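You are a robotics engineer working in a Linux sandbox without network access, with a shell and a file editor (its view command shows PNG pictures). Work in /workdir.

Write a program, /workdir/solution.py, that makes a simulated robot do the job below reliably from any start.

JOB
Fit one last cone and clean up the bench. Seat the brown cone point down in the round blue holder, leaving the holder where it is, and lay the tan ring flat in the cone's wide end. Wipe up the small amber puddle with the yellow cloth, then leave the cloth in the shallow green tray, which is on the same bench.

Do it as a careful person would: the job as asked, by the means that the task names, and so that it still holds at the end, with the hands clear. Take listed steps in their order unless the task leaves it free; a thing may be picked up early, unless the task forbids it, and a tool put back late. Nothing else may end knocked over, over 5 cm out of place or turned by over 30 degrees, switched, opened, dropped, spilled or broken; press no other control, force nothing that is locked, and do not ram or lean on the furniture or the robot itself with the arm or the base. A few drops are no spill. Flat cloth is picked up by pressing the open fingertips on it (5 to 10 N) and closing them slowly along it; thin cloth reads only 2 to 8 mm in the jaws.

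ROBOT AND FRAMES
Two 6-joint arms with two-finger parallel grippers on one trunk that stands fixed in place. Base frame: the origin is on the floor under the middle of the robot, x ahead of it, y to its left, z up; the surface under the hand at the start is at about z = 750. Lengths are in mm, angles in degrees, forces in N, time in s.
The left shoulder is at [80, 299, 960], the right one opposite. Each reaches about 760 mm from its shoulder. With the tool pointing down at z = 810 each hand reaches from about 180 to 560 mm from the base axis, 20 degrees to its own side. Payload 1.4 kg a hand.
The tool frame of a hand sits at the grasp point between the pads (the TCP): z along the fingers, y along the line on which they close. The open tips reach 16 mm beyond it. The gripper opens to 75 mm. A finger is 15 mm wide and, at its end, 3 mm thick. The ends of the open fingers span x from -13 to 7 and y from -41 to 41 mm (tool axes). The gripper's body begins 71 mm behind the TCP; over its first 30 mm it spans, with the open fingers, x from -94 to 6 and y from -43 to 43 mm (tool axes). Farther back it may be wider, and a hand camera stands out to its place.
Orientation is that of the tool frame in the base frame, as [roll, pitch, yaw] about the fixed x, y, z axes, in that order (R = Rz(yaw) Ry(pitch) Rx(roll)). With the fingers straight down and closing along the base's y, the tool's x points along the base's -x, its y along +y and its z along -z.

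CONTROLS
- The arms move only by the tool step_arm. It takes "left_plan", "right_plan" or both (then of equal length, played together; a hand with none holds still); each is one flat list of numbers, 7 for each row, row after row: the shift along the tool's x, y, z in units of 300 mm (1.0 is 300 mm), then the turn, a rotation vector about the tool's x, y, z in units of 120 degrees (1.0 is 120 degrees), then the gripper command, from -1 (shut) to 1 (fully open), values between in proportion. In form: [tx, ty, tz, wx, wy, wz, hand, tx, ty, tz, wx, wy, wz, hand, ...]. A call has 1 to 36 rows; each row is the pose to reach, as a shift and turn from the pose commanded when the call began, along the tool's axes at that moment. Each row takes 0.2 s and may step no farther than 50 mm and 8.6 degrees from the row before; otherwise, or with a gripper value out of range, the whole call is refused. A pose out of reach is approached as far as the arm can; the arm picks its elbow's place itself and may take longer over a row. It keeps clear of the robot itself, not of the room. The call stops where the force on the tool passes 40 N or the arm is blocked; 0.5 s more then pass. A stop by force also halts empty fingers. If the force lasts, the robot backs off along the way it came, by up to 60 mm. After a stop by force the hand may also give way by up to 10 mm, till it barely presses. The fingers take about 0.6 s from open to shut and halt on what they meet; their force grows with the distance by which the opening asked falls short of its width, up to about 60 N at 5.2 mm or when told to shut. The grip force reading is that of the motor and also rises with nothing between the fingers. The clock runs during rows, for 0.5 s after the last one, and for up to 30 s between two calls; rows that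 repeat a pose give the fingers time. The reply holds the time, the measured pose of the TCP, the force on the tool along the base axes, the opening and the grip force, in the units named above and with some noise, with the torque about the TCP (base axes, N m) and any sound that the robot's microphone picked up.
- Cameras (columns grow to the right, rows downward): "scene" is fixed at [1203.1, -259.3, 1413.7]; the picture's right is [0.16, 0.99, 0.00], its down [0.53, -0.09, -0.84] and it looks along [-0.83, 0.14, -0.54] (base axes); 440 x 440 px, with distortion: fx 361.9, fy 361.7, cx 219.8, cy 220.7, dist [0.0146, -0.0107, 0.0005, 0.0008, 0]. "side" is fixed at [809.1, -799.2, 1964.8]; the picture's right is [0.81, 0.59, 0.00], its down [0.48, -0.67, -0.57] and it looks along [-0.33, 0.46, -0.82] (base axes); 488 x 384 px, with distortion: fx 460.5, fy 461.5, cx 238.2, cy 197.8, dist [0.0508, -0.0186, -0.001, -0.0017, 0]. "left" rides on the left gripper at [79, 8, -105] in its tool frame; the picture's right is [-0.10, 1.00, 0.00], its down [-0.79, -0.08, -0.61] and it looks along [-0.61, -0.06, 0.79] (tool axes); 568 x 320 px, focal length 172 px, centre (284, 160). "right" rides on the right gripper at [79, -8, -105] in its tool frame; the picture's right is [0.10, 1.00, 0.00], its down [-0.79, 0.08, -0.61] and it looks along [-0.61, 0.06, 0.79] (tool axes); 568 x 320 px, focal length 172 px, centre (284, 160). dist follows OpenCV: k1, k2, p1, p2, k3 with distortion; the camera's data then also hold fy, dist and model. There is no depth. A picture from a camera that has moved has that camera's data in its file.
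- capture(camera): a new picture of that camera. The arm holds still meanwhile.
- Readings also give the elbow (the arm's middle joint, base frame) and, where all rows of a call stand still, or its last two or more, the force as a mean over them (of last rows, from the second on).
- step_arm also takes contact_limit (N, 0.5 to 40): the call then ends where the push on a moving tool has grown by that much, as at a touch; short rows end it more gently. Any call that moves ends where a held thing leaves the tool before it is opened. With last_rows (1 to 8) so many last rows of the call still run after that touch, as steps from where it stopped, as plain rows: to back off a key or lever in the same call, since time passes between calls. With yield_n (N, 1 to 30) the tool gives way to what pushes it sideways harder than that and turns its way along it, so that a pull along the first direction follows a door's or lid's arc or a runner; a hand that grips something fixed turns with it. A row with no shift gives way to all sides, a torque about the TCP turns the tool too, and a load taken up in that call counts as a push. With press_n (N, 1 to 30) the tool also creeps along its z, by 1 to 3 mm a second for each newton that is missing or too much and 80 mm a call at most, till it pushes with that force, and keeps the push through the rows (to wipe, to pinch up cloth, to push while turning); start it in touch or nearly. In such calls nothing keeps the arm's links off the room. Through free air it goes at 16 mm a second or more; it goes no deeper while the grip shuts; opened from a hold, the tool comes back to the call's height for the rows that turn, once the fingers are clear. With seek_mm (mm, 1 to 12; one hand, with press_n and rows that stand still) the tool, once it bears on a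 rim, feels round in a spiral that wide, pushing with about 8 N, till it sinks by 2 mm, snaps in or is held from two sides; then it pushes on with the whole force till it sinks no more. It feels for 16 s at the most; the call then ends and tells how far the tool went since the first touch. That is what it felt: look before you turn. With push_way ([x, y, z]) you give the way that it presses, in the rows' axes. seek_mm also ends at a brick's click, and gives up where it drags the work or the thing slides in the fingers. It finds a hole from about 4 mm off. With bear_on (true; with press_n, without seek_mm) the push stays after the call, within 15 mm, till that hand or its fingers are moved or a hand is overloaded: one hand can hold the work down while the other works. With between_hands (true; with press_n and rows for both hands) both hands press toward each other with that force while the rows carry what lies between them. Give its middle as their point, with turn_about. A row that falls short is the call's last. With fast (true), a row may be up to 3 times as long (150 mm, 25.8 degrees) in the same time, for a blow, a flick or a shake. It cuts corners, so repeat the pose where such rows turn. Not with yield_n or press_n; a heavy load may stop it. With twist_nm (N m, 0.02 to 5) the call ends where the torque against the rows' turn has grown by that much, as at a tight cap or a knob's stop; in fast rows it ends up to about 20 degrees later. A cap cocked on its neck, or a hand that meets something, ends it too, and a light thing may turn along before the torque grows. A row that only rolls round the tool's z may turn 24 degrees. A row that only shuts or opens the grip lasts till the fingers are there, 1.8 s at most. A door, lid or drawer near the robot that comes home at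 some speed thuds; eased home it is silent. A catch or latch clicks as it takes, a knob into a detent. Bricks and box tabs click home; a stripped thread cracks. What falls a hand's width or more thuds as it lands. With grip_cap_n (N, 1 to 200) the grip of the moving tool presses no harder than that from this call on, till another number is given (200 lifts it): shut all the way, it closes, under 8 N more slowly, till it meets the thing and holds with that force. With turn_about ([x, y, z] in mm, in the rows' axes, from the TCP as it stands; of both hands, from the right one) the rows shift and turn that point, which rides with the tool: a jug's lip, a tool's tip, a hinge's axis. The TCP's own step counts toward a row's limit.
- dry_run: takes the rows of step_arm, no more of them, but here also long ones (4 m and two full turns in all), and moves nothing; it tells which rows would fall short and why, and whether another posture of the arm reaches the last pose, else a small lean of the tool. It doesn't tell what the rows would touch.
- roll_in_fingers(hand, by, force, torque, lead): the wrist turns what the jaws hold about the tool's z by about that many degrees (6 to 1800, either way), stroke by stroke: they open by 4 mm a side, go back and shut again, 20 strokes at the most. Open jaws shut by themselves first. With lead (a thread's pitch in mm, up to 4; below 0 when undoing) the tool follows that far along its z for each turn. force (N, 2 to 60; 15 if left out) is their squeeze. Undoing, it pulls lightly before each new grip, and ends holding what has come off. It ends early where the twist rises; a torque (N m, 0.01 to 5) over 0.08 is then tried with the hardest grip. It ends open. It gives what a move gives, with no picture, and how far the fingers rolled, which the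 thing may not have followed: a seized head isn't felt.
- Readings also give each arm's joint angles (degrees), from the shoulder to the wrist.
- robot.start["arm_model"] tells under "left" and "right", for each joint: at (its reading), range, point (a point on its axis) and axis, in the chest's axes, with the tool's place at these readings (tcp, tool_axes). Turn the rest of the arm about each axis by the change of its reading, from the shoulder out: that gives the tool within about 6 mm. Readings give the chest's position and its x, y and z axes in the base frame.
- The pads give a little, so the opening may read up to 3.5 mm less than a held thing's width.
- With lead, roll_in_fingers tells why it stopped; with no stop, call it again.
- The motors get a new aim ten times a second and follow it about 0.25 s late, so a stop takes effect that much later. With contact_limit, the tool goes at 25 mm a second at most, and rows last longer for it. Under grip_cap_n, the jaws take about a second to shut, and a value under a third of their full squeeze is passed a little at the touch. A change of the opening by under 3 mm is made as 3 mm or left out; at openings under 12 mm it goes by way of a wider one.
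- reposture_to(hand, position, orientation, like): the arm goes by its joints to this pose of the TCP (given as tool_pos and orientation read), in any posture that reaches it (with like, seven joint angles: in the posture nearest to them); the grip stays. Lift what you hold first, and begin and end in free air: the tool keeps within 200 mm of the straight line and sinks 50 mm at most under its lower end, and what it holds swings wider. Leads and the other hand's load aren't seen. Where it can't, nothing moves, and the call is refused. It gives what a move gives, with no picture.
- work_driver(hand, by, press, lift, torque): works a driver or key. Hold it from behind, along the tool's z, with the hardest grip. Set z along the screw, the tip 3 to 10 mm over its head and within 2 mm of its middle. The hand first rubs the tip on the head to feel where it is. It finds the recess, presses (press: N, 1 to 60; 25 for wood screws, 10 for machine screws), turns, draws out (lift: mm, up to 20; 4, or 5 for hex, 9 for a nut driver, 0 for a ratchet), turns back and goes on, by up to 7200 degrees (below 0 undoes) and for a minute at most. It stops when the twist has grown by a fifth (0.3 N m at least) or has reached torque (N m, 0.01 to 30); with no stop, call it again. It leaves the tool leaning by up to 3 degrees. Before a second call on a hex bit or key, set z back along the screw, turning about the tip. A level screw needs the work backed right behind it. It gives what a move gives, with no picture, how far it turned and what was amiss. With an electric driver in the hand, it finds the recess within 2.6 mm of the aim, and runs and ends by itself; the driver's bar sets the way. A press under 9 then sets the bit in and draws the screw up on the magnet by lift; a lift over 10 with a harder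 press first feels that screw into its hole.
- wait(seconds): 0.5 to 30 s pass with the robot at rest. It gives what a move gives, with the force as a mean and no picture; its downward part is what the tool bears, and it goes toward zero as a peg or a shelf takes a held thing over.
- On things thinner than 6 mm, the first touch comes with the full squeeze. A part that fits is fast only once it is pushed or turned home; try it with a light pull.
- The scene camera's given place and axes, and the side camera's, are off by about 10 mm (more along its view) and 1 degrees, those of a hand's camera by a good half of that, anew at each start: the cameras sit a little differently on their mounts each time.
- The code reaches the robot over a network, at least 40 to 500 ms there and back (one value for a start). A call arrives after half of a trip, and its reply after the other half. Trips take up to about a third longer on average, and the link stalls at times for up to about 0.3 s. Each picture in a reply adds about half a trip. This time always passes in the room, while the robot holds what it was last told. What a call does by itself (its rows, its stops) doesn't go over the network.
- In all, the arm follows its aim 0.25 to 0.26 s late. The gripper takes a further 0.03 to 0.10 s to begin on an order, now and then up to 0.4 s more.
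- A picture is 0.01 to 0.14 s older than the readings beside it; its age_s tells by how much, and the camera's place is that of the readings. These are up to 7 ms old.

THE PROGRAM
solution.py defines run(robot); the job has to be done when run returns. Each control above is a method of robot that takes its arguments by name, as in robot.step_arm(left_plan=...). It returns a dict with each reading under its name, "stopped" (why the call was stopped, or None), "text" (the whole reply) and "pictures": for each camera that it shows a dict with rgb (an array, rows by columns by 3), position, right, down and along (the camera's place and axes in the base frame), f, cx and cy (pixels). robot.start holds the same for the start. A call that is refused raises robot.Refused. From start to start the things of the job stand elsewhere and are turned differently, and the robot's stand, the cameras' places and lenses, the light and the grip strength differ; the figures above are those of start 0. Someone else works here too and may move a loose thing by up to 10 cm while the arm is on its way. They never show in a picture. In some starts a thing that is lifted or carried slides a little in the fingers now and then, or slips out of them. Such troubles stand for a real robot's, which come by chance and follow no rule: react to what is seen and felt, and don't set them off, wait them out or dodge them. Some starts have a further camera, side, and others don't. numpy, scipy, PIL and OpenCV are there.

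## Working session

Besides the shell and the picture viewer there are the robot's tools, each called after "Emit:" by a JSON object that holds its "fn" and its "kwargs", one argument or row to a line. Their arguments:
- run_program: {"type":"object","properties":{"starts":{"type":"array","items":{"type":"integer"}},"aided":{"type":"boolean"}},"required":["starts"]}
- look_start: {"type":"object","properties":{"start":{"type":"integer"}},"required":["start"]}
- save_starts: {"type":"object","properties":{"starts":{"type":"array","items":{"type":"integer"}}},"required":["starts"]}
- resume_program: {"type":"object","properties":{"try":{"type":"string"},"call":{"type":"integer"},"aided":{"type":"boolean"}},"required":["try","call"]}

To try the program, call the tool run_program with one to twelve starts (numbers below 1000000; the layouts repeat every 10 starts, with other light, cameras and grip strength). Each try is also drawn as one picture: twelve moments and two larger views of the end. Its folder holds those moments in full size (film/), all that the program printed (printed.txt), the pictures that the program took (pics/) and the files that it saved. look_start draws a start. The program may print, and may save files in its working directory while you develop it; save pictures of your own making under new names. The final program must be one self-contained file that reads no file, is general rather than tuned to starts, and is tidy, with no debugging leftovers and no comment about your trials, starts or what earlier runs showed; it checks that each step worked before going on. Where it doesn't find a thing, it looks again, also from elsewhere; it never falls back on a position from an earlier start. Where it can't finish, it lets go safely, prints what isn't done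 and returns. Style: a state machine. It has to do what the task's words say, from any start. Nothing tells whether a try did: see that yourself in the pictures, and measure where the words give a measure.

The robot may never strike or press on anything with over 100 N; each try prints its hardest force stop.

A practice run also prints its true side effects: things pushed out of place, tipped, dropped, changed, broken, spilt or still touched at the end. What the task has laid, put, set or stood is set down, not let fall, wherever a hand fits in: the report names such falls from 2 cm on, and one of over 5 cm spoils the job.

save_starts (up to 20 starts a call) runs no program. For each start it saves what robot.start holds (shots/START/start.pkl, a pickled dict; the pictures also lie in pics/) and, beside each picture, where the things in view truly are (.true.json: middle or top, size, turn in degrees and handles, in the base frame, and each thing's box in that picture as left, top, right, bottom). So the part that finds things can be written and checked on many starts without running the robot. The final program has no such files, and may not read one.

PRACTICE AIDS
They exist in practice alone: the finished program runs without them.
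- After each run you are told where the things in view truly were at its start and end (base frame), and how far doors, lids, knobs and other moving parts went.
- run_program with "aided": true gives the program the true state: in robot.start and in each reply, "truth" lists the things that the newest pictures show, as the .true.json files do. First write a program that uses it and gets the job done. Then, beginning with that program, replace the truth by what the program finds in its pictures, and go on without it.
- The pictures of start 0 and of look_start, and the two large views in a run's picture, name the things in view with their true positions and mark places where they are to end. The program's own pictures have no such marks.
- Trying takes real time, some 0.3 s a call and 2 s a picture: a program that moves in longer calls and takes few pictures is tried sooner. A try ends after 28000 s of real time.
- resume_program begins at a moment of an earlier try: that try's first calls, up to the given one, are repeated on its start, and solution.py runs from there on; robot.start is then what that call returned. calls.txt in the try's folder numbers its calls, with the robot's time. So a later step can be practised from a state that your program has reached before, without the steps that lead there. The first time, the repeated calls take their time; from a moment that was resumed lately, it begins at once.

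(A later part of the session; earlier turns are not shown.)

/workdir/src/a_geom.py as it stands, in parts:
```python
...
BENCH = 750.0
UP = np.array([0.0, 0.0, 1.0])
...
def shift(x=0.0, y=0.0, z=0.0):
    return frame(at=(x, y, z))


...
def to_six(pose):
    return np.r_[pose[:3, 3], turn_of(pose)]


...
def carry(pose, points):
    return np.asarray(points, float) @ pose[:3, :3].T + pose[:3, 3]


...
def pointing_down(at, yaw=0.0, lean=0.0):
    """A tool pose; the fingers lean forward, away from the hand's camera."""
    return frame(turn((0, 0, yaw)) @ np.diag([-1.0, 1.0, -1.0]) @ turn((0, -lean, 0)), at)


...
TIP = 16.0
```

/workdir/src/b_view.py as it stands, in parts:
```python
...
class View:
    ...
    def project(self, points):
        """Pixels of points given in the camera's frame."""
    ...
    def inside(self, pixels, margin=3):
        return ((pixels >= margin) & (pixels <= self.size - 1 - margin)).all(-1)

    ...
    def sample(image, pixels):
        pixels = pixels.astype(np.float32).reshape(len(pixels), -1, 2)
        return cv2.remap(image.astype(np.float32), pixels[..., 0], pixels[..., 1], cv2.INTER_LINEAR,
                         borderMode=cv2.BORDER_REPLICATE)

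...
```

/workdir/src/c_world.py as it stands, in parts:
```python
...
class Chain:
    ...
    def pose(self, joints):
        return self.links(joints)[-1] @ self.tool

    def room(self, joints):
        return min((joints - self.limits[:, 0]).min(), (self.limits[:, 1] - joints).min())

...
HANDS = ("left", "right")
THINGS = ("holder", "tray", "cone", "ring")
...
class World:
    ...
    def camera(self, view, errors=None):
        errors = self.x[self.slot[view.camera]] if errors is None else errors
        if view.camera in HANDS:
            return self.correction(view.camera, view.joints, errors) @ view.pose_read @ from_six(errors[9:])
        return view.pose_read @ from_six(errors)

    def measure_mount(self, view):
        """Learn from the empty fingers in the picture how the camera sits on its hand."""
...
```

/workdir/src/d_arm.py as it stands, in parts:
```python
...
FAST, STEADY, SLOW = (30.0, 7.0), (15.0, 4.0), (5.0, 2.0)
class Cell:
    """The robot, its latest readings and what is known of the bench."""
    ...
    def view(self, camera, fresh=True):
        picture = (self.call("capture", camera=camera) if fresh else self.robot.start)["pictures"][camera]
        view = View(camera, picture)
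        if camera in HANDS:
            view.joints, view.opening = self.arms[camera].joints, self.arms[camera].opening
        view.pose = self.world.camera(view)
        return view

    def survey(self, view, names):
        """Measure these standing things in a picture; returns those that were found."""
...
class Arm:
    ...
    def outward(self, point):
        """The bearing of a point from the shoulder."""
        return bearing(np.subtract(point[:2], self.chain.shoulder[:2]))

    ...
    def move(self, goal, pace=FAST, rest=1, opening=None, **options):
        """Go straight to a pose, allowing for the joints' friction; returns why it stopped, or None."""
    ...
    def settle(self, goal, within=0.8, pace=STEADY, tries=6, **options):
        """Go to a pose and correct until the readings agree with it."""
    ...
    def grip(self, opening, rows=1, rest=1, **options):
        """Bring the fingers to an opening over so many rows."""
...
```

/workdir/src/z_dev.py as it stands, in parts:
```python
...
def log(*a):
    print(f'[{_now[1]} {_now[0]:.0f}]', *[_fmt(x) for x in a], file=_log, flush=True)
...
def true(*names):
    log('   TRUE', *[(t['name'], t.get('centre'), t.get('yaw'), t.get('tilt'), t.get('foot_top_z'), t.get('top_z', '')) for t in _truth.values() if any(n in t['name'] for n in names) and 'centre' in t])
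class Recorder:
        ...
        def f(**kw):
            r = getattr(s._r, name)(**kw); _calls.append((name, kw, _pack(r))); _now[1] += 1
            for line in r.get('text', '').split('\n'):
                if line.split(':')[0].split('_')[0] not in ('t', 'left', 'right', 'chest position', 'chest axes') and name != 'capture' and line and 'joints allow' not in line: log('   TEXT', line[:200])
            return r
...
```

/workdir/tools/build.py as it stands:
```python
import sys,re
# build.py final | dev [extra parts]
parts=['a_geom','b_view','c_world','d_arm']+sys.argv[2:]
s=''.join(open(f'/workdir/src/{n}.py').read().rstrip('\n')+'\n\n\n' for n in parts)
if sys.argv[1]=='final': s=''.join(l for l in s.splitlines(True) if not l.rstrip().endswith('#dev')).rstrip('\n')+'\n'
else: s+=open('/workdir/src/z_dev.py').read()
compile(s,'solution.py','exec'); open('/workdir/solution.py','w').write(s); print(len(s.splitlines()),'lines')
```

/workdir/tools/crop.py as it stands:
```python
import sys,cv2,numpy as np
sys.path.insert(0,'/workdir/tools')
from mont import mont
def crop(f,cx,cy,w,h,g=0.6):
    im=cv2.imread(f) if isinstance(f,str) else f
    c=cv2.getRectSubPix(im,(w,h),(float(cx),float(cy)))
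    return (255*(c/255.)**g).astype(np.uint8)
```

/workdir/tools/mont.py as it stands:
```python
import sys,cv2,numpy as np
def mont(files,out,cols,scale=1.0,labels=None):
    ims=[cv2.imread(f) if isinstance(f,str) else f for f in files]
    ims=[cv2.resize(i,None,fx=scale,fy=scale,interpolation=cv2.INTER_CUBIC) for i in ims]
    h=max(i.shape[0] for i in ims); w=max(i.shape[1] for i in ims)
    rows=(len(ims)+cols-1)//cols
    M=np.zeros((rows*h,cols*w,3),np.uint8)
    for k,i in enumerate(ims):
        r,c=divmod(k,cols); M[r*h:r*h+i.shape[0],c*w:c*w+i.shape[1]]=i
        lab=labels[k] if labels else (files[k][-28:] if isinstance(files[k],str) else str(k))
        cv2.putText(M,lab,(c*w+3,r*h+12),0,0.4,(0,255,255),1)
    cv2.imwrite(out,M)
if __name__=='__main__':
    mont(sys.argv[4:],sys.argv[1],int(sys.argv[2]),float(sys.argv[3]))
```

View /workdir/view/a.png

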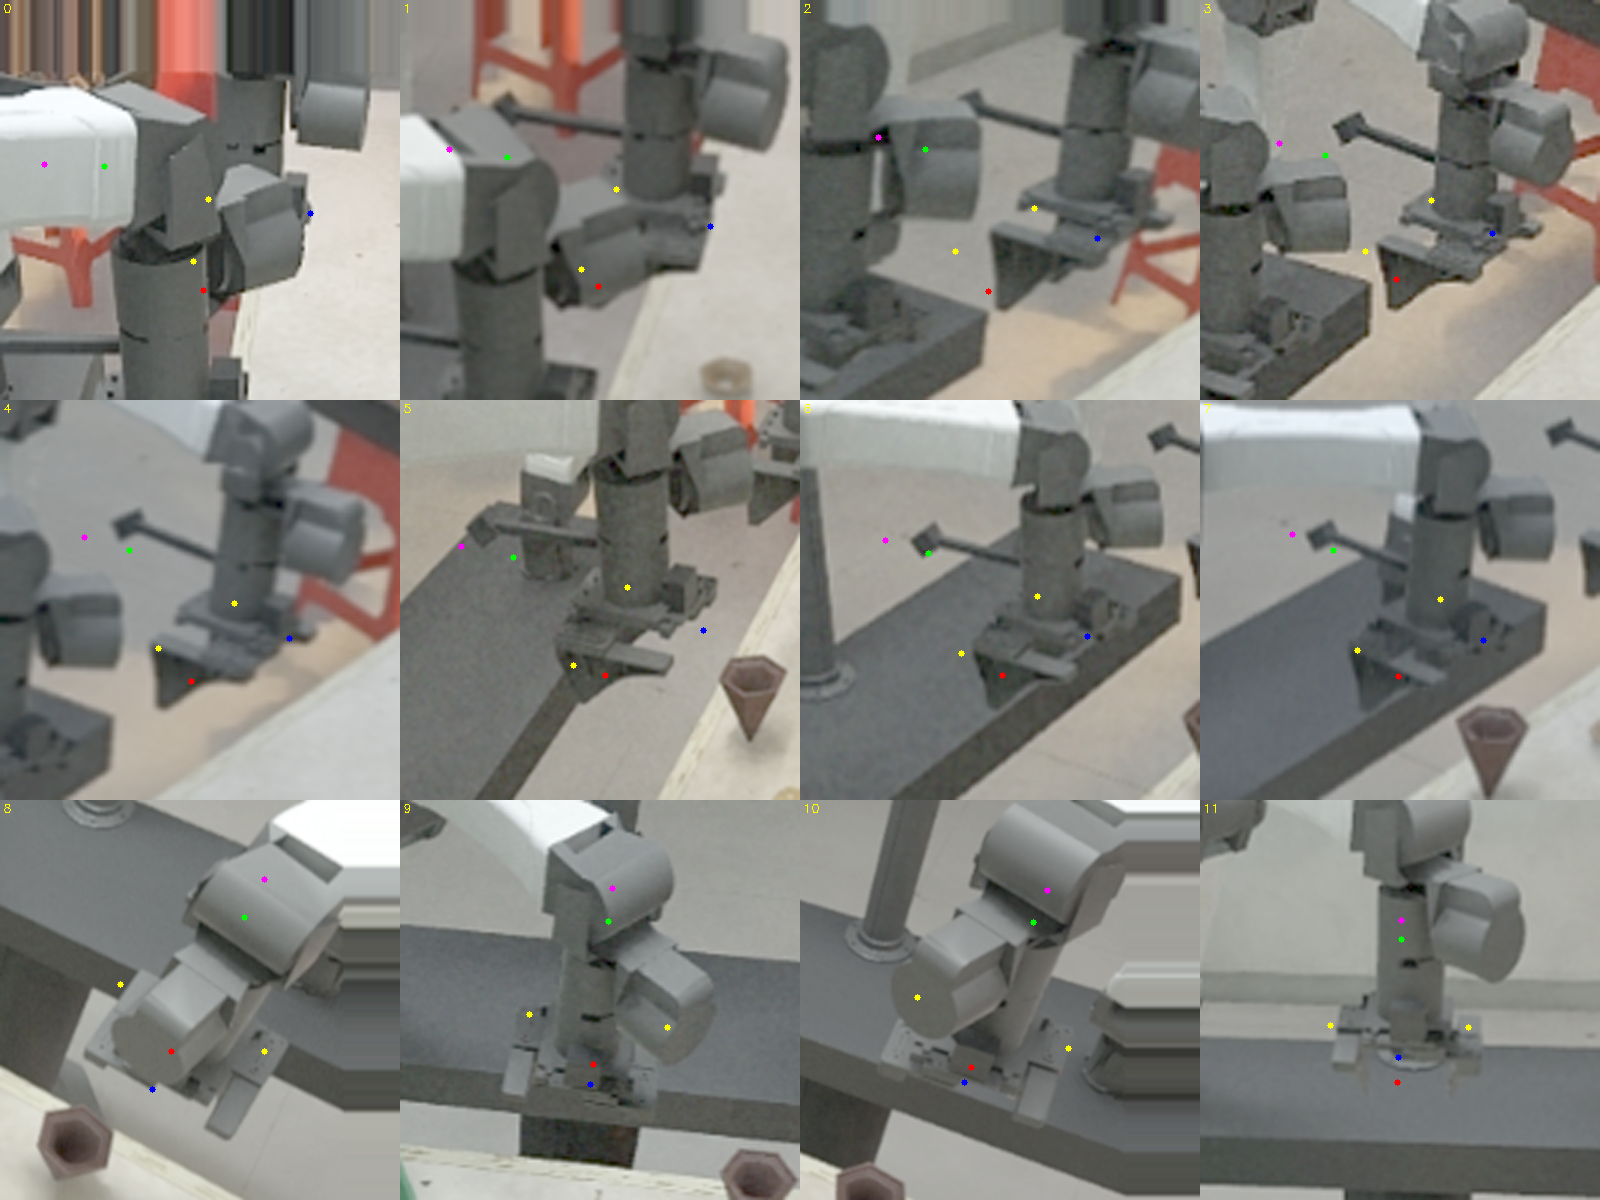

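```bash
cd /workdir
cat > src/x3.py <<'E'
CELL = 2.0
GRID = np.stack(np.meshgrid(np.arange(130, 850, CELL), np.arange(-680, 680, CELL), [BENCH + 1], indexing="ij"), -1)[:, :, 0]
def overhead(view, name):
    near = carry(inv(view.pose), GRID.reshape(-1, 3)); pixels = view.project(near).reshape(*GRID.shape[:2], 2)
    seen = view.inside(pixels) & (near[:, 2].reshape(GRID.shape[:2]) > 20)
    m = (view.sample(view.masks[name], pixels) > 0.5) & seen
    n, lab, st, _ = cv2.connectedComponentsWithStats(m.astype(np.uint8))
    if n < 2: return m
    return lab == 1 + st[1:, 4].argmax()

def run(robot):
    cell = Cell(robot); W = cell.world; L = cell.arms['left']; R = cell.arms['right']
    for cam in robot.start['pictures']:
        v = cell.view(cam, False)
        if cam in HANDS: W.measure_mount(v); v.pose = W.camera(v)
        cell.survey(v, THINGS)
    L.move(pointing_down((250, 420, 1000)))
    def look(cam='right'):
        v = cell.view(cam); cell.survey(v, ('holder', 'tray', 'cone'))
        o = {n: overhead(v, n) for n in ('cloth', 'puddle')}
        log(cam, {n: (m.sum() * 4, GRID[m].mean(0) if m.any() else None) for n, m in o.items()}); true('cloth'); return o
    R.move(pointing_down((400, -150, 960), 20, 5)); look()
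    R.move(pointing_down((470, -30, 930), 25, 15)); o = look()
    pud = GRID[o['puddle']].mean(0); mid = GRID[o['cloth']].mean(0)
    inner = GRID[ndimage.distance_transform_edt(o['cloth']) * CELL > 45]
    p = inner[norm(inner[:, :2] - R.chain.shoulder[:2], axis=1).argmin()]
    def at(p, h, lean, yaw=None): return pointing_down((p[0], p[1], BENCH + h), R.outward(p) if yaw is None else yaw, lean) @ shift(x=-6, z=-TIP)
    lean = next(l for l in range(5, 36, 2) if R.room(at(p, 30, l)) > 8 and R.room(at(p, -5, l)) > 8); log('pinch at', p, lean)
    R.move(at(p, 40, lean), opening=60); look()
    R.settle(at(p, 8, lean), 1.5)
    R.move(at(p, 1, lean), SLOW)
    way = (R.pose[:3, :3].T @ -UP).tolist()
    R.grip(60, rows=1, rest=4, press_n=7, push_way=way); log('pose', to_six(inv(at(p, 0, lean)) @ R.pose)); cell.view('right')
    R.grip(0, rows=12, rest=3, press_n=7, push_way=way); log('pose', to_six(inv(at(p, 0, lean)) @ R.pose)); cell.view('right'); cell.view('scene')
    R.move(at(p, 25, lean), SLOW); look(); look('scene')
    q = p + pud - mid
    yaw = R.outward(p)
    R.move(at(q, 25, 15, yaw), (10, 3)); look(); look('scene')
    R.move(at(q, 8, 15, yaw), SLOW); R.grip(60, rows=4)
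    R.move(at(pud, 150, 15)); o = look(); look('scene')
    mid = GRID[o['cloth']].mean(0)
    lean = next(l for l in range(5, 36, 2) if R.room(at(mid, 30, l)) > 15 and R.room(at(mid, -5, l)) > 15)
    R.settle(at(mid, 12, lean), 1.5)
    R.move(at(mid, 2, lean), SLOW)
    way = (R.pose[:3, :3].T @ -UP).tolist()
    R.grip(60, rows=1, rest=4, press_n=7, push_way=way); log('pose', to_six(inv(at(mid, 0, lean)) @ R.pose)); cell.view('right')
    R.grip(0, rows=12, rest=3, press_n=7, push_way=way); log('pose', to_six(inv(at(mid, 0, lean)) @ R.pose)); cell.view('right'); cell.view('scene')
    R.move(at(mid, 60, lean + 5), (10, 3)); look(); look('scene')
    R.move(at(mid + (0, -60, 0), 180, 22), (10, 3)); look(); look('scene')
E
python3 tools/build.py dev x3
```

```text
847 lines
```

Emit:
{"fn": "run_program", "kwargs": {
  "starts": [0,8],
  "aided": true
}}

```text
start 0: the program ran to its end; ended at 80 s after 45 calls; force stops 0; side effects: wiping cloth is still touched; picture: runs/009_start0/film.png
truly, at the start (base frame, mm): brown cone middle [334.0, 251.0, 799.0], turned -32.0 degrees; blue cone holder top [450.0, 290.0, 755.0], turned -90.0 degrees; tan ring middle [324.0, 383.0, 758.0], turned 141.0 degrees; yellow wiping cloth middle [608.0, 50.0, 751.0], its own corners [[503.0, 148.0, 751.0], [507.0, -49.0, 751.0], [706.0, -45.0, 751.0], [701.0, 152.0, 752.0]], 100% lying open; green packing tray middle [404.0, -357.0, 775.0], turned 60.0 degrees; cone holder middle [450.0, 290.0, 776.0], turned -90.0 degrees; glue bottle middle [570.0, 450.0, 804.0], turned -80.0 degrees
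truly, at the end (base frame, mm): brown cone middle [334.0, 251.0, 799.0], turned -32.0 degrees; blue cone holder top [450.0, 290.0, 755.0], turned -90.0 degrees; tan ring middle [324.0, 383.0, 758.0], turned 141.0 degrees; yellow wiping cloth middle [429.0, -16.0, 888.0], its own corners [[440.0, 20.0, 833.0], [368.0, -25.0, 799.0], [444.0, -31.0, 823.0], [452.0, 51.0, 915.0]], 21% lying open; green packing tray middle [404.0, -357.0, 775.0], turned 60.0 degrees; cone holder middle [450.0, 290.0, 776.0], turned -90.0 degrees; bench scale tare button middle [664.0, -205.0, 769.0], slid to -0.0 (shut 0.0, open 2.0); glue bottle middle [570.0, 450.0, 804.0], turned -80.0 degrees; bench scale middle [750.0, -150.0, 759.0], turned -90.0 degrees; acetone pad tin middle [820.0, 35.0, 780.0], turned -90.0 degrees
truly, parts that move: bench scale tare button slides from 0 (shut) to 2 (open) mm: -0 at the start, -0 to -0 on the way, -0 at the end

start 8: the program ran to its end; ended at 54 s after 25 calls; force stops 0; side effects: wiping cloth is still touched; picture: runs/009_start8/film.png
truly, at the start (base frame, mm): brown cone middle [360.0, 190.0, 799.0], turned -90.0 degrees; blue cone holder top [500.0, 290.0, 755.0], turned -90.0 degrees; tan ring middle [413.0, 417.0, 758.0], turned 49.0 degrees; yellow wiping cloth middle [658.0, 50.0, 751.0], its own corners [[553.0, 148.0, 751.0], [557.0, -49.0, 751.0], [756.0, -45.0, 751.0], [751.0, 152.0, 752.0]], 100% lying open; green packing tray middle [433.0, -268.0, 775.0], turned 120.0 degrees; cone holder middle [500.0, 290.0, 776.0], turned -90.0 degrees; glue bottle middle [620.0, 450.0, 804.0], turned -80.0 degrees
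truly, at the end (base frame, mm): brown cone middle [360.0, 190.0, 799.0], turned -90.0 degrees; blue cone holder top [500.0, 290.0, 755.0], turned -90.0 degrees; tan ring middle [413.0, 417.0, 758.0], turned 49.0 degrees; yellow wiping cloth middle [440.0, 38.0, 756.0], its own corners [[471.0, 114.0, 751.0], [317.0, 45.0, 776.0], [453.0, -77.0, 751.0], [559.0, 72.0, 751.0]], 65% lying open; green packing tray middle [433.0, -268.0, 775.0], turned 120.0 degrees; cone holder middle [500.0, 290.0, 776.0], turned -90.0 degrees; bench scale tare button middle [714.0, -205.0, 769.0], slid to -0.0 (shut 0.0, open 2.0); glue bottle middle [620.0, 450.0, 804.0], turned -80.0 degrees
truly, parts that move: bench scale tare button slides from 0 (shut) to 2 (open) mm: -0 at the start, -0 to -0 on the way, -0 at the end
Traceback (most recent call last):
  File "solution.py", line 845, in run
    try: _run(Recorder(robot))
         ~~~~^^^^^^^^^^^^^^^^^
  File "solution.py", line 800, in run
    R.move(at(pud, 150, 15)); o = look(); look('scene')
    ~~~~~~^^^^^^^^^^^^^^^^^^
  File "solution.py", line 726, in move
    raise Trouble(f"the {self.hand} hand can't reach {goal[:3, 3].round()}")
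<run_path>.Trouble: the right hand can't reach [445. 102. 917.]
```

```bash
cd /workdir; grep -v survey runs/009_start0/log.txt | cut -c1-220; python3 - <<'E'
import sys,glob; sys.path.insert(0,'tools')
from mont import mont
from crop import crop
import cv2
fs=sorted(glob.glob('runs/009_start0/pics/*.png'))[5:]
fs=[f for f in fs if 'right' in f or 'scene' in f]
mont([crop(f,284,150,400,300,.8) if 'right' in f else cv2.resize(crop(f,290,280,200,150,.8),(400,300),interpolation=cv2.INTER_CUBIC) for f in fs],'view/a.png',4,1.0,[f[-13:] for f in fs])
E
```

```text
[1 3] move left [250.0 420.0 1000.0] off [-0.9 -0.5 -1.2 0.4 0.1 0.2] F [-2.2 -2.2 -2.1] w 75 
[2 5] move right [400.0 -150.0 960.0] off [-3.7 -2.0 -0.1 -0.3 0.2 -0.3] F [-5.5 -1.8 -1.5] w 75 
[3 5] right cloth:(27692 [624.7 21.8 751.0]) puddle:(2272 [390.4 96.8 751.0])
[3 5]    TRUE (yellow wiping cloth (608 50 751) None None None 752)
[4 7] move right [470.0 -30.0 930.0] off [-0.1 0.3 -9.0 -0.7 1.5 0.8] F [8.5 4.6 1.8] w 75 
[5 7] right cloth:(28532 [555.3 14.8 751.0]) puddle:(1944 [365.9 68.6 751.0])
[5 7]    TRUE (yellow wiping cloth (608 50 751) None None None 752)
[5 7] pinch at [522.0 -24.0 751.0] 17
[6 9] move right [522.9 -23.5 807.1] off [4.3 3.1 1.7 0.2 -0.7 -0.3] F [2.2 1.0 -0.3] w 60.1 
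[7 9] right cloth:(25464 [571.5 21.0 751.0]) puddle:(1340 [388.2 76.0 751.0])
[7 9]    TRUE (yellow wiping cloth (608 50 751) None None None 752)
[8 11] move right [522.9 -23.5 775.1] off [1.4 1.4 16.0 0.7 -1.2 -0.1] F [-13.0 -7.1 0.5] w 60.1 
[9 13] move right [522.9 -23.5 775.1] off [2.7 2.2 -3.0 0.1 0.1 -0.0] F [2.4 2.6 1.1] w 60.1 
[10 14] move right [522.9 -23.5 775.1] off [-2.3 -1.1 -3.7 -0.0 0.1 -0.1] F [-7.8 -4.1 -0.4] w 60.1 
[11 15] move right [522.9 -23.5 775.1] off [-1.6 -1.3 -2.9 -0.3 0.8 0.3] F [3.1 3.1 0.0] w 60.1 
[12 16] move right [522.9 -23.5 775.1] off [0.1 0.2 0.1 0.1 0.1 0.2] F [1.2 0.5 -0.6] w 60.1 
[13 18] move right [522.9 -23.5 768.1] off [2.3 0.3 4.7 0.3 -0.4 0.0] F [-3.2 -1.7 1.0] w 60.1 
[14 19] grip right 60 -> 60.1 0.1 F [-1.8 -0.5 4.1] 
[14 19] pose [-6.6 -0.6 -1.8 0.1 -1.6 -0.0]
[16 35] grip right 0 -> 2.5 18.8 F [-2.9 -1.7 10.3] 
[16 35] pose [-26.2 -1.5 5.4 0.3 -6.9 0.2]
[19 37] move right [522.9 -23.5 792.1] off [0.0 -1.2 -21.5 -0.4 0.7 -0.4] F [1.4 1.0 4.6] w 2.5 
[20 37] right cloth:(15064 [572.3 20.1 751.0]) puddle:(1032 [400.4 94.0 751.0])
[20 37]    TRUE (yellow wiping cloth (593 34 754) None None None 776)
[21 37] scene cloth:(32852 [600.2 36.0 751.0]) puddle:(1152 [388.5 100.9 751.0])
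[21 37]    TRUE (yellow wiping cloth (593 34 754) None None None 776)
[22 43] move right [334.0 30.6 792.0] off [-17.8 -11.4 -9.3 -2.8 5.4 0.1] F [4.8 3.8 -1.0] w 2.5 
[23 43] right cloth:(17304 [422.5 -10.7 751.0]) puddle:(24 [254.7 95.7 751.0])
[23 43]    TRUE (yellow wiping cloth (405 29 759) None None None 785)
[24 43] scene cloth:(28796 [415.8 20.9 751.0]) puddle:(72 [291.1 38.6 751.0])
[24 43]    TRUE (yellow wiping cloth (405 29 758) None None None 785)
[25 45] move right [334.0 30.6 775.0] off [-1.3 -0.5 1.9 -0.0 0.1 0.1] F [2.4 3.2 -1.2] w 2.5 
[26 52] grip right 60 -> 59.4 0 F [2.4 2.0 -0.8] 
[27 54] move right [367.0 69.8 917.0] off [0.3 0.0 4.5 0.3 -0.7 -0.2] F [4.2 6.3 2.8] w 59.4 
[28 54] right cloth:(20644 [431.8 34.6 751.0]) puddle:(60 [368.4 672.8 751.0])
[28 54]    TRUE (yellow wiping cloth (405 27 755) None None None 774)
[29 54] scene cloth:(31860 [410.2 15.9 751.0]) puddle:(48 [435.0 114.5 751.0])
[29 54]    TRUE (yellow wiping cloth (405 27 755) None None None 774)
[30 58] move right [434.3 36.9 778.7] off [-0.8 2.7 -5.8 -0.4 0.5 0.5] F [2.2 2.7 1.1] w 59.4 
[31 59] move right [434.3 36.9 778.7] off [-2.1 -3.0 -1.1 -0.1 0.3 -0.2] F [-5.9 -4.2 -1.8] w 59.4 
[32 60] move right [434.3 36.9 778.7] off [2.4 2.1 6.3 0.7 -0.6 0.0] F [-3.0 -2.9 0.6] w 59.4 
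[33 61] move right [434.3 36.9 778.7] off [0.8 0.7 0.2 -0.1 -0.3 0.1] F [-2.2 -1.1 0.5] w 59.4 
[34 63] move right [434.3 36.9 768.7] off [-0.2 -0.8 -0.3 -0.3 0.1 -0.0] F [0.7 -0.1 2.5] w 59.4 
[35 64] grip right 60 -> 59.4 0.1 F [2.7 1.9 6.6] 
[35 64] pose [0.9 0.0 -1.4 0.1 0.1 -0.0]
[37 72] grip right 0 -> 2.3 60.1 F [-1.4 -0.9 10.2] 
[37 72] pose [-9.1 1.1 0.6 -0.2 -2.5 0.1]
[40 74] move right [433.2 35.9 827.0] off [-8.2 -7.6 -37.9 -2.6 3.0 -0.2] F [7.2 6.7 -2.6] w 2.3 
[41 74] right cloth:(19536 [396.8 23.1 751.0]) puddle:(92 [463.1 130.6 751.0])
[41 74]    TRUE (yellow wiping cloth (400 28 761) None None None 795)
[42 74] scene cloth:(22952 [395.5 8.3 751.0]) puddle:(180 [478.4 71.9 751.0])
[42 74]    TRUE (yellow wiping cloth (400 28 761) None None None 795)
[43 79] move right [431.4 -25.7 947.1] off [-2.3 0.8 3.5 0.3 -0.6 0.4] F [3.3 2.3 -0.3] w 2.3 
[44 79] right cloth:(31580 [519.2 42.5 751.0]) puddle:(276 [641.0 223.4 751.0])
[44 79]    TRUE (yellow wiping cloth (428 -15 888) None None None 957)
[45 79] scene cloth:(24380 [223.4 46.3 751.0]) puddle:(92 [328.3 44.1 751.0])
[45 79]    TRUE (yellow wiping cloth (429 -16 888) None None None 957)
```

View /workdir/view/a.png

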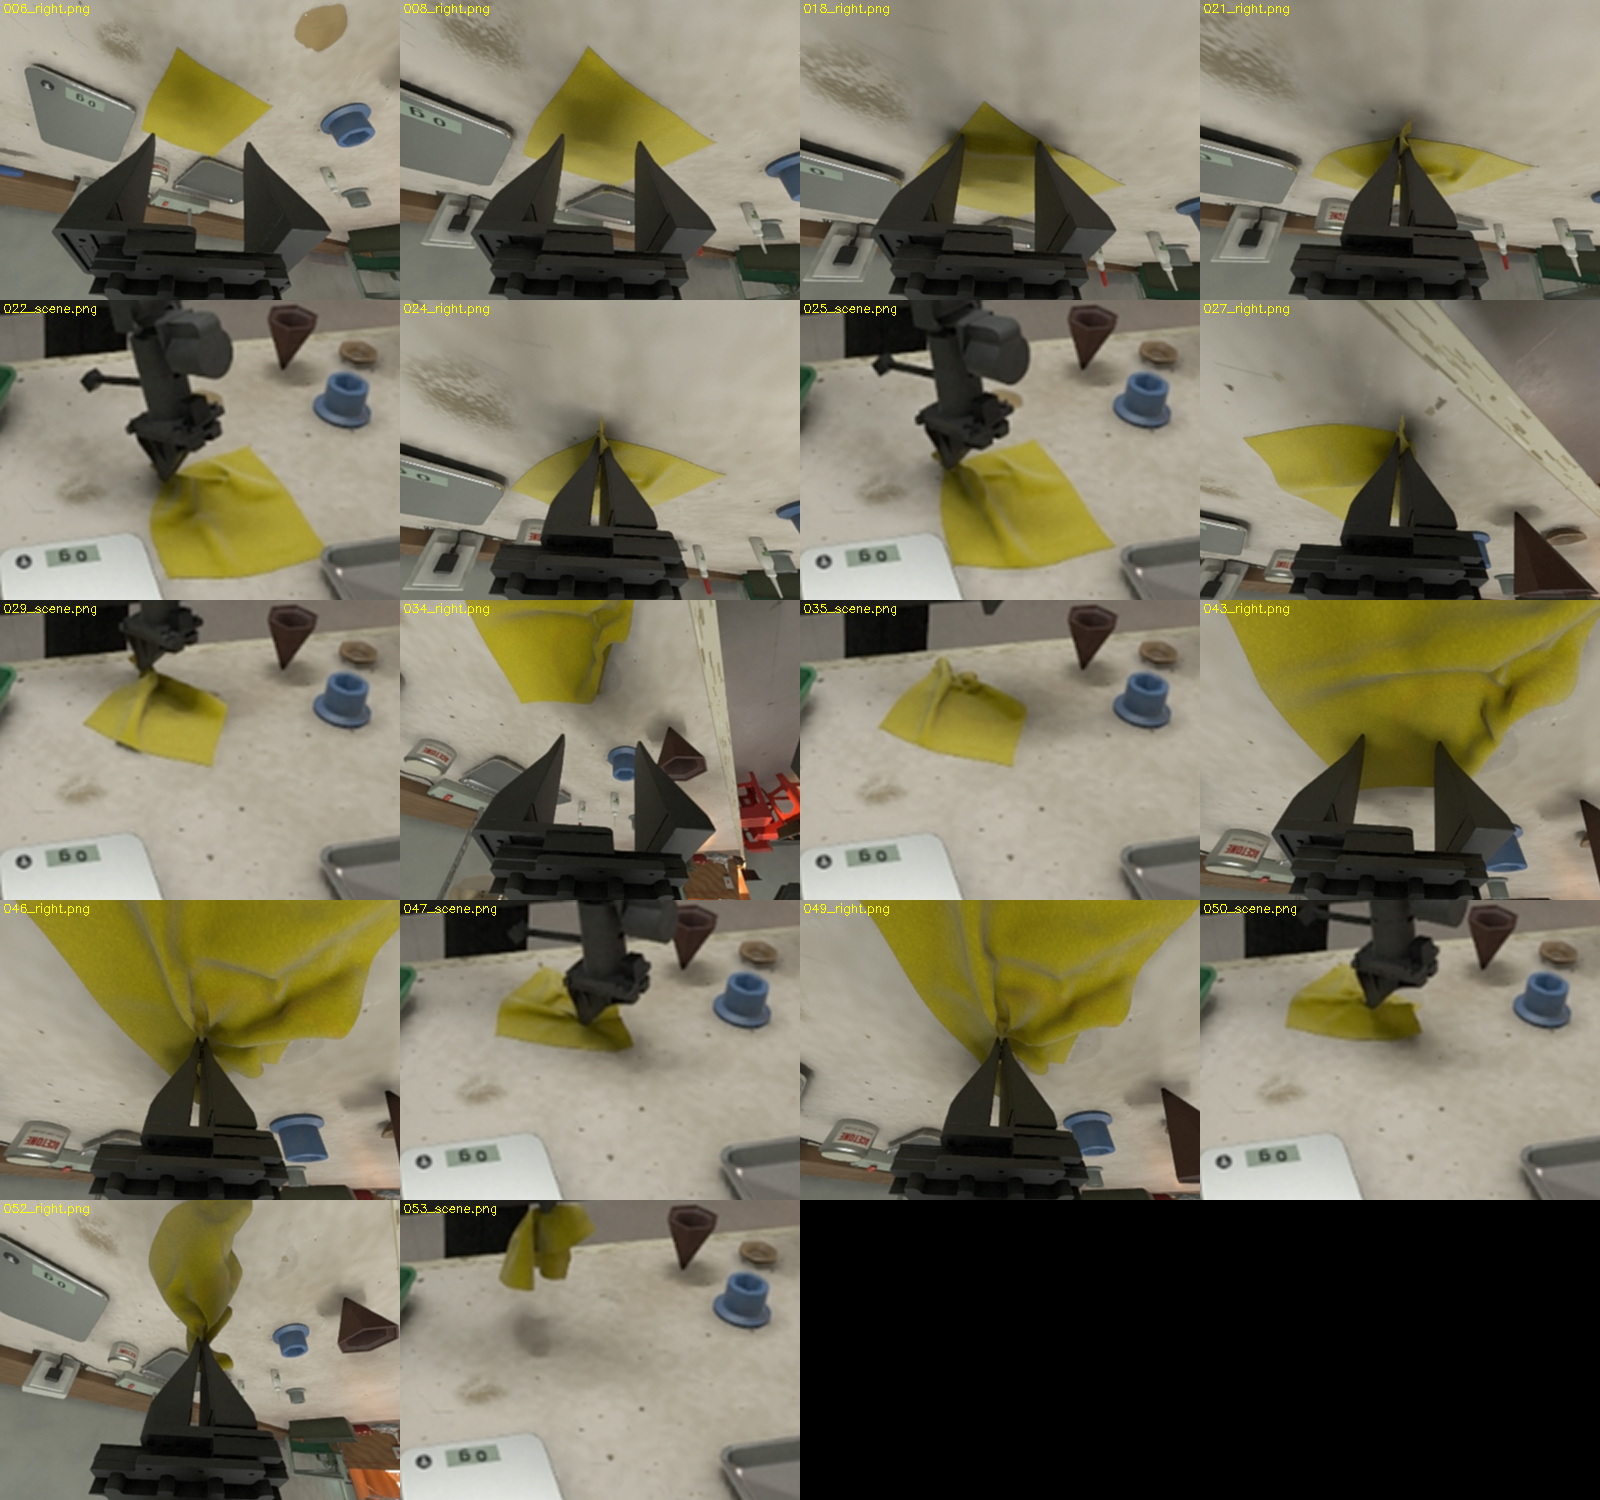

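```bash
cd /workdir; grep -E "survey|MOVED" runs/009_start0/log.txt | cut -c1-250; grep -vE "TRUE" runs/009_start8/log.txt | cut -c1-250 | head -42; python3 - <<'E'
import sys,glob; sys.path.insert(0,'tools')
from mont import mont
from crop import crop
import cv2
d='runs/009_start0/pics/'
mont([cv2.resize(crop(d+'034_right.png',320,45,120,90,1),None,fx=5,fy=5,interpolation=cv2.INTER_CUBIC),cv2.resize(crop(d+'049_right.png',360,135,120,90,1),None,fx=5,fy=5,interpolation=cv2.INTER_CUBIC),cv2.imread(d+'052_right.png'),cv2.imread(d+'006_right.png')],'view/a.png',2)
E
```

```text
[0 0] survey scene holder:(0.85 0.81 True) tray:(0.92 0.99 True) cone:(0.99 0.66 True) ring:(0.95 0.86 True) (cone [321.5 246.7 28.1]) (holder [438.9 284.8 11.1]) (ring [310.5 379.3 142.6]) (tray [389.0 -365.6 59.8])
[0 0] survey right holder:(0.95 0.84 True) tray:(0.92 0.98 True) cone:(0.99 0.75 True) ring:(0.89 0.79 True) (cone [335.0 247.1 28.3]) (holder [452.1 285.9 5.9]) (ring [324.3 380.3 141.1]) (tray [403.9 -364.4 59.8])
[0 0] survey left holder:(0.95 0.83 True) tray:(0.89 0.43 True) cone:(0.98 0.83 True) ring:(0.9 0.78 True) (cone [336.7 247.7 28.1]) (holder [453.6 286.3 4.6]) (ring [326.9 380.1 141.4]) (tray [403.5 -363.9 59.7])
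[0 0] survey side holder:(0.9 0.78 True) tray:(0.96 0.98 True) cone:(0.98 0.62 True) ring:(0.92 0.67 True) (cone [335.0 246.2 28.3]) (holder [451.6 285.2 3.8]) (ring [324.6 378.8 141.3]) (tray [404.7 -364.3 59.9])
[3 5] survey right holder:(0.95 0.83 True) cone:(0.98 0.81 True) (cone [335.1 246.9 28.2]) (holder [451.7 285.8 1.9])
[5 7] survey right holder:(0.95 0.87 False) cone:(0.98 0.55 False)
[7 9] survey right holder:(0.88 0.89 False)
[20 37] survey right holder:(0.82 0.88 True) (holder [451.0 285.0 1.8])
[21 37] survey scene holder:(0.92 0.8 True) tray:(0.9 1 True) cone:(0.99 0.72 True) (cone [334.8 244.6 28.4]) (holder [451.1 283.9 3.0]) (tray [404.6 -365.8 60.0])
[23 43] survey right cone:(0.99 0.77 True) (cone [334.0 244.4 28.4])
[24 43] survey scene holder:(0.91 0.8 True) tray:(0.91 1 True) cone:(0.98 0.71 True) (cone [333.8 243.1 28.4]) (holder [450.3 282.3 3.6]) (tray [404.1 -367.1 60.1])
[28 54] survey right holder:(0.93 0.75 True) cone:(0.98 0.73 True) (cone [333.9 243.7 28.3]) (holder [450.6 282.7 3.8])
[29 54] survey scene holder:(0.94 0.8 True) tray:(0.92 0.99 True) cone:(0.99 0.69 True) (cone [334.2 243.3 28.3]) (holder [450.8 282.3 3.4]) (tray [403.7 -367.1 60.1])
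[41 74] survey right holder:(0.94 0.85 True) cone:(0.88 0.88 True) (cone [334.6 243.2 28.3]) (holder [451.1 282.4 3.4])
[42 74] survey scene holder:(0.92 0.8 True) tray:(0.93 0.99 True) cone:(0.99 0.68 True) (cone [334.6 242.7 28.3]) (holder [451.1 281.9 3.8]) (tray [403.7 -367.5 60.1])
[44 79] survey right holder:(0.93 0.84 True) cone:(0.96 0.83 True) (cone [335.1 243.0 28.2]) (holder [451.5 282.1 3.4])
[45 79] survey scene holder:(0.91 0.81 True) tray:(0.95 0.99 True) cone:(0.99 0.7 True) (cone [335.5 242.9 28.2]) (holder [451.9 282.0 3.6]) (tray [403.4 -367.2 60.0])
[0 0] survey scene tray:(0.98 0.99 True) cone:(0.98 0.61 True) ring:(0.85 0.86 True) (cone [375.6 190.2 30.5]) (tray [445.7 -268.5 120.1]) (ring [428.4 416.5 43.4])
[0 0] survey right holder:(0.95 0.81 True) tray:(0.92 0.89 True) cone:(0.95 0.72 True) ring:(0.88 0.83 True) (holder [508.6 289.2 5.1]) (tray [443.5 -269.7 120.4]) (ring [421.6 416.9 44.7]) (cone [369.6 189.4 30.8])
[0 0] survey left holder:(0.95 0.84 True) tray:(0.97 0.59 True) cone:(0.93 0.82 True) ring:(0.89 0.8 True) (holder [506.4 290.0 15.6]) (tray [440.2 -268.7 120.4]) (ring [419.2 417.3 45.7]) (cone [366.8 190.3 30.7])
[0 0] survey side holder:(0.94 0.87 True) tray:(0.93 1 True) cone:(0.99 0.74 True) ring:(0.87 0.86 True) (holder [503.5 290.4 28.8]) (tray [436.8 -267.9 120.3]) (ring [416.6 417.7 46.5]) (cone [364.0 190.8 30.5])
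[1 3] move left [250.0 420.0 1000.0] off [-1.5 -0.8 -1.4 0.2 0.5 -0.1] F [-1.3 -1.4 -2.7] w 74.9 
[2 6] move right [400.0 -150.0 960.0] off [1.4 -0.0 0.3 -0.0 0.0 0.0] F [-9.7 -3.3 -3.3] w 74.9 
[3 6] survey right holder:(0.94 0.82 True) tray:(0.98 0.39 True) cone:(0.97 0.79 True) (holder [503.5 291.1 28.8]) (tray [436.0 -267.2 120.3]) (cone [363.8 191.5 30.5])
[3 6] right cloth:(32744 [672.6 39.5 751.0]) puddle:(2284 [444.4 102.5 751.0])
[4 8] move right [470.0 -30.0 930.0] off [-1.1 0.7 4.3 0.1 -0.2 -0.0] F [-6.0 -5.0 -2.5] w 74.9 
[5 8] survey right holder:(0.95 0.86 True) cone:(0.97 0.85 True) (holder [503.2 290.5 30.3]) (cone [363.5 190.3 30.5])
[5 8] right cloth:(37948 [660.3 55.2 751.0]) puddle:(2328 [443.8 101.3 751.0])
[5 8] pinch at [612.0 -2.0 751.0] 33
[6 11] move right [608.8 -3.7 806.7] off [-2.3 0.1 -9.3 -0.3 0.4 -0.0] F [8.3 4.2 -1.2] w 60.1 
[7 11] survey right holder:(0.93 0.88 True) (holder [503.7 291.1 30.2])
[7 11] right cloth:(36856 [658.6 46.2 751.0]) puddle:(48 [719.0 -3.3 751.0])
[8 13] move right [608.8 -3.7 774.7] off [0.7 1.9 11.4 0.3 -0.6 -0.1] F [-2.3 -0.4 2.2] w 60.1 
[9 14] move right [608.8 -3.7 774.7] off [-1.2 -1.3 -4.6 -0.1 0.4 0.1] F [-5.1 -2.3 0.4] w 60.1 
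[10 15] move right [608.8 -3.7 774.7] off [0.1 -0.8 -5.2 0.1 -0.0 0.2] F [5.0 3.2 -1.1] w 60.1 
[11 16] move right [608.8 -3.7 774.7] off [0.0 -0.7 -0.6 -0.1 0.1 -0.0] F [1.9 1.6 -0.9] w 60.1 
[12 18] move right [608.8 -3.7 767.7] off [0.1 0.9 2.6 0.0 -0.1 0.0] F [8.8 4.5 -1.0] w 60.1 
[13 20] grip right 60 -> 60.1 0.1 F [-11.1 -4.9 3.6] 
[13 20] pose [-5.9 -0.8 2.7 0.1 -1.7 0.1]
[15 34] grip right 0 -> 5.5 8.6 F [-5.9 -1.7 10.3] 
[15 34] pose [-34.2 -1.2 24.7 -0.0 -10.9 0.2]
[18 38] move right [608.8 -3.7 791.7] off [-5.7 -3.6 -24.4 -1.4 2.6 -0.1] F [0.3 0.0 3.5] w 5.5 
[19 38] survey right holder:(0.92 0.86 True) (holder [503.3 290.7 30.2])
[19 38] right cloth:(22084 [645.7 38.4 751.0]) puddle:(40 [675.0 55.0 751.0])
[20 38] survey scene holder:(0.94 0.81 True) tray:(0.96 0.99 True) cone:(0.99 0.69 True) (holder [503.2 290.4 30.2]) (tray [436.7 -268.7 120.4]) (cone [363.4 190.1 30.5])
[20 38] scene cloth:(31116 [658.0 47.1 751.0]) puddle:(2100 [448.7 97.9 751.0])
[21 44] move right [397.0 44.9 792.0] off [-19.5 -14.6 -17.3 -4.5 7.1 -0.0] F [1.9 0.6 -1.6] w 5.5 
[22 44] survey right holder:(0.94 0.57 True) cone:(0.94 0.85 True) (holder [503.3 290.9 30.2]) (cone [363.3 190.7 30.5])
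[22 44] right cloth:(17192 [456.5 11.1 751.0]) puddle:(40 [308.6 104.0 751.0])
[23 44] survey scene holder:(0.95 0.83 True) tray:(0.97 1 True) cone:(1 0.65 True) (holder [503.2 290.8 30.2]) (tray [436.2 -268.2 120.3]) (cone [363.2 190.6 30.6])
[23 44] scene cloth:(24448 [447.2 35.3 751.0]) puddle:(116 [502.1 -18.1 751.0])
[24 46] move right [397.0 44.9 775.0] off [-3.9 -0.6 -0.1 0.0 0.9 -0.1] F [2.9 1.7 -0.9] w 5.5 
[25 54] grip right 60 -> 59.7 0 F [3.1 4.0 -2.3] 
[25 54] Traceback (most recent call last):
  File "solution.py", line 845, in run
    try: _run(Recorder(robot))
         ~~~~^^^^^^^^^^^^^^^^^
  File "solution.py", line 800, in run
    R.move(at(pud, 150, 15)); o = look(); look('scene')
```

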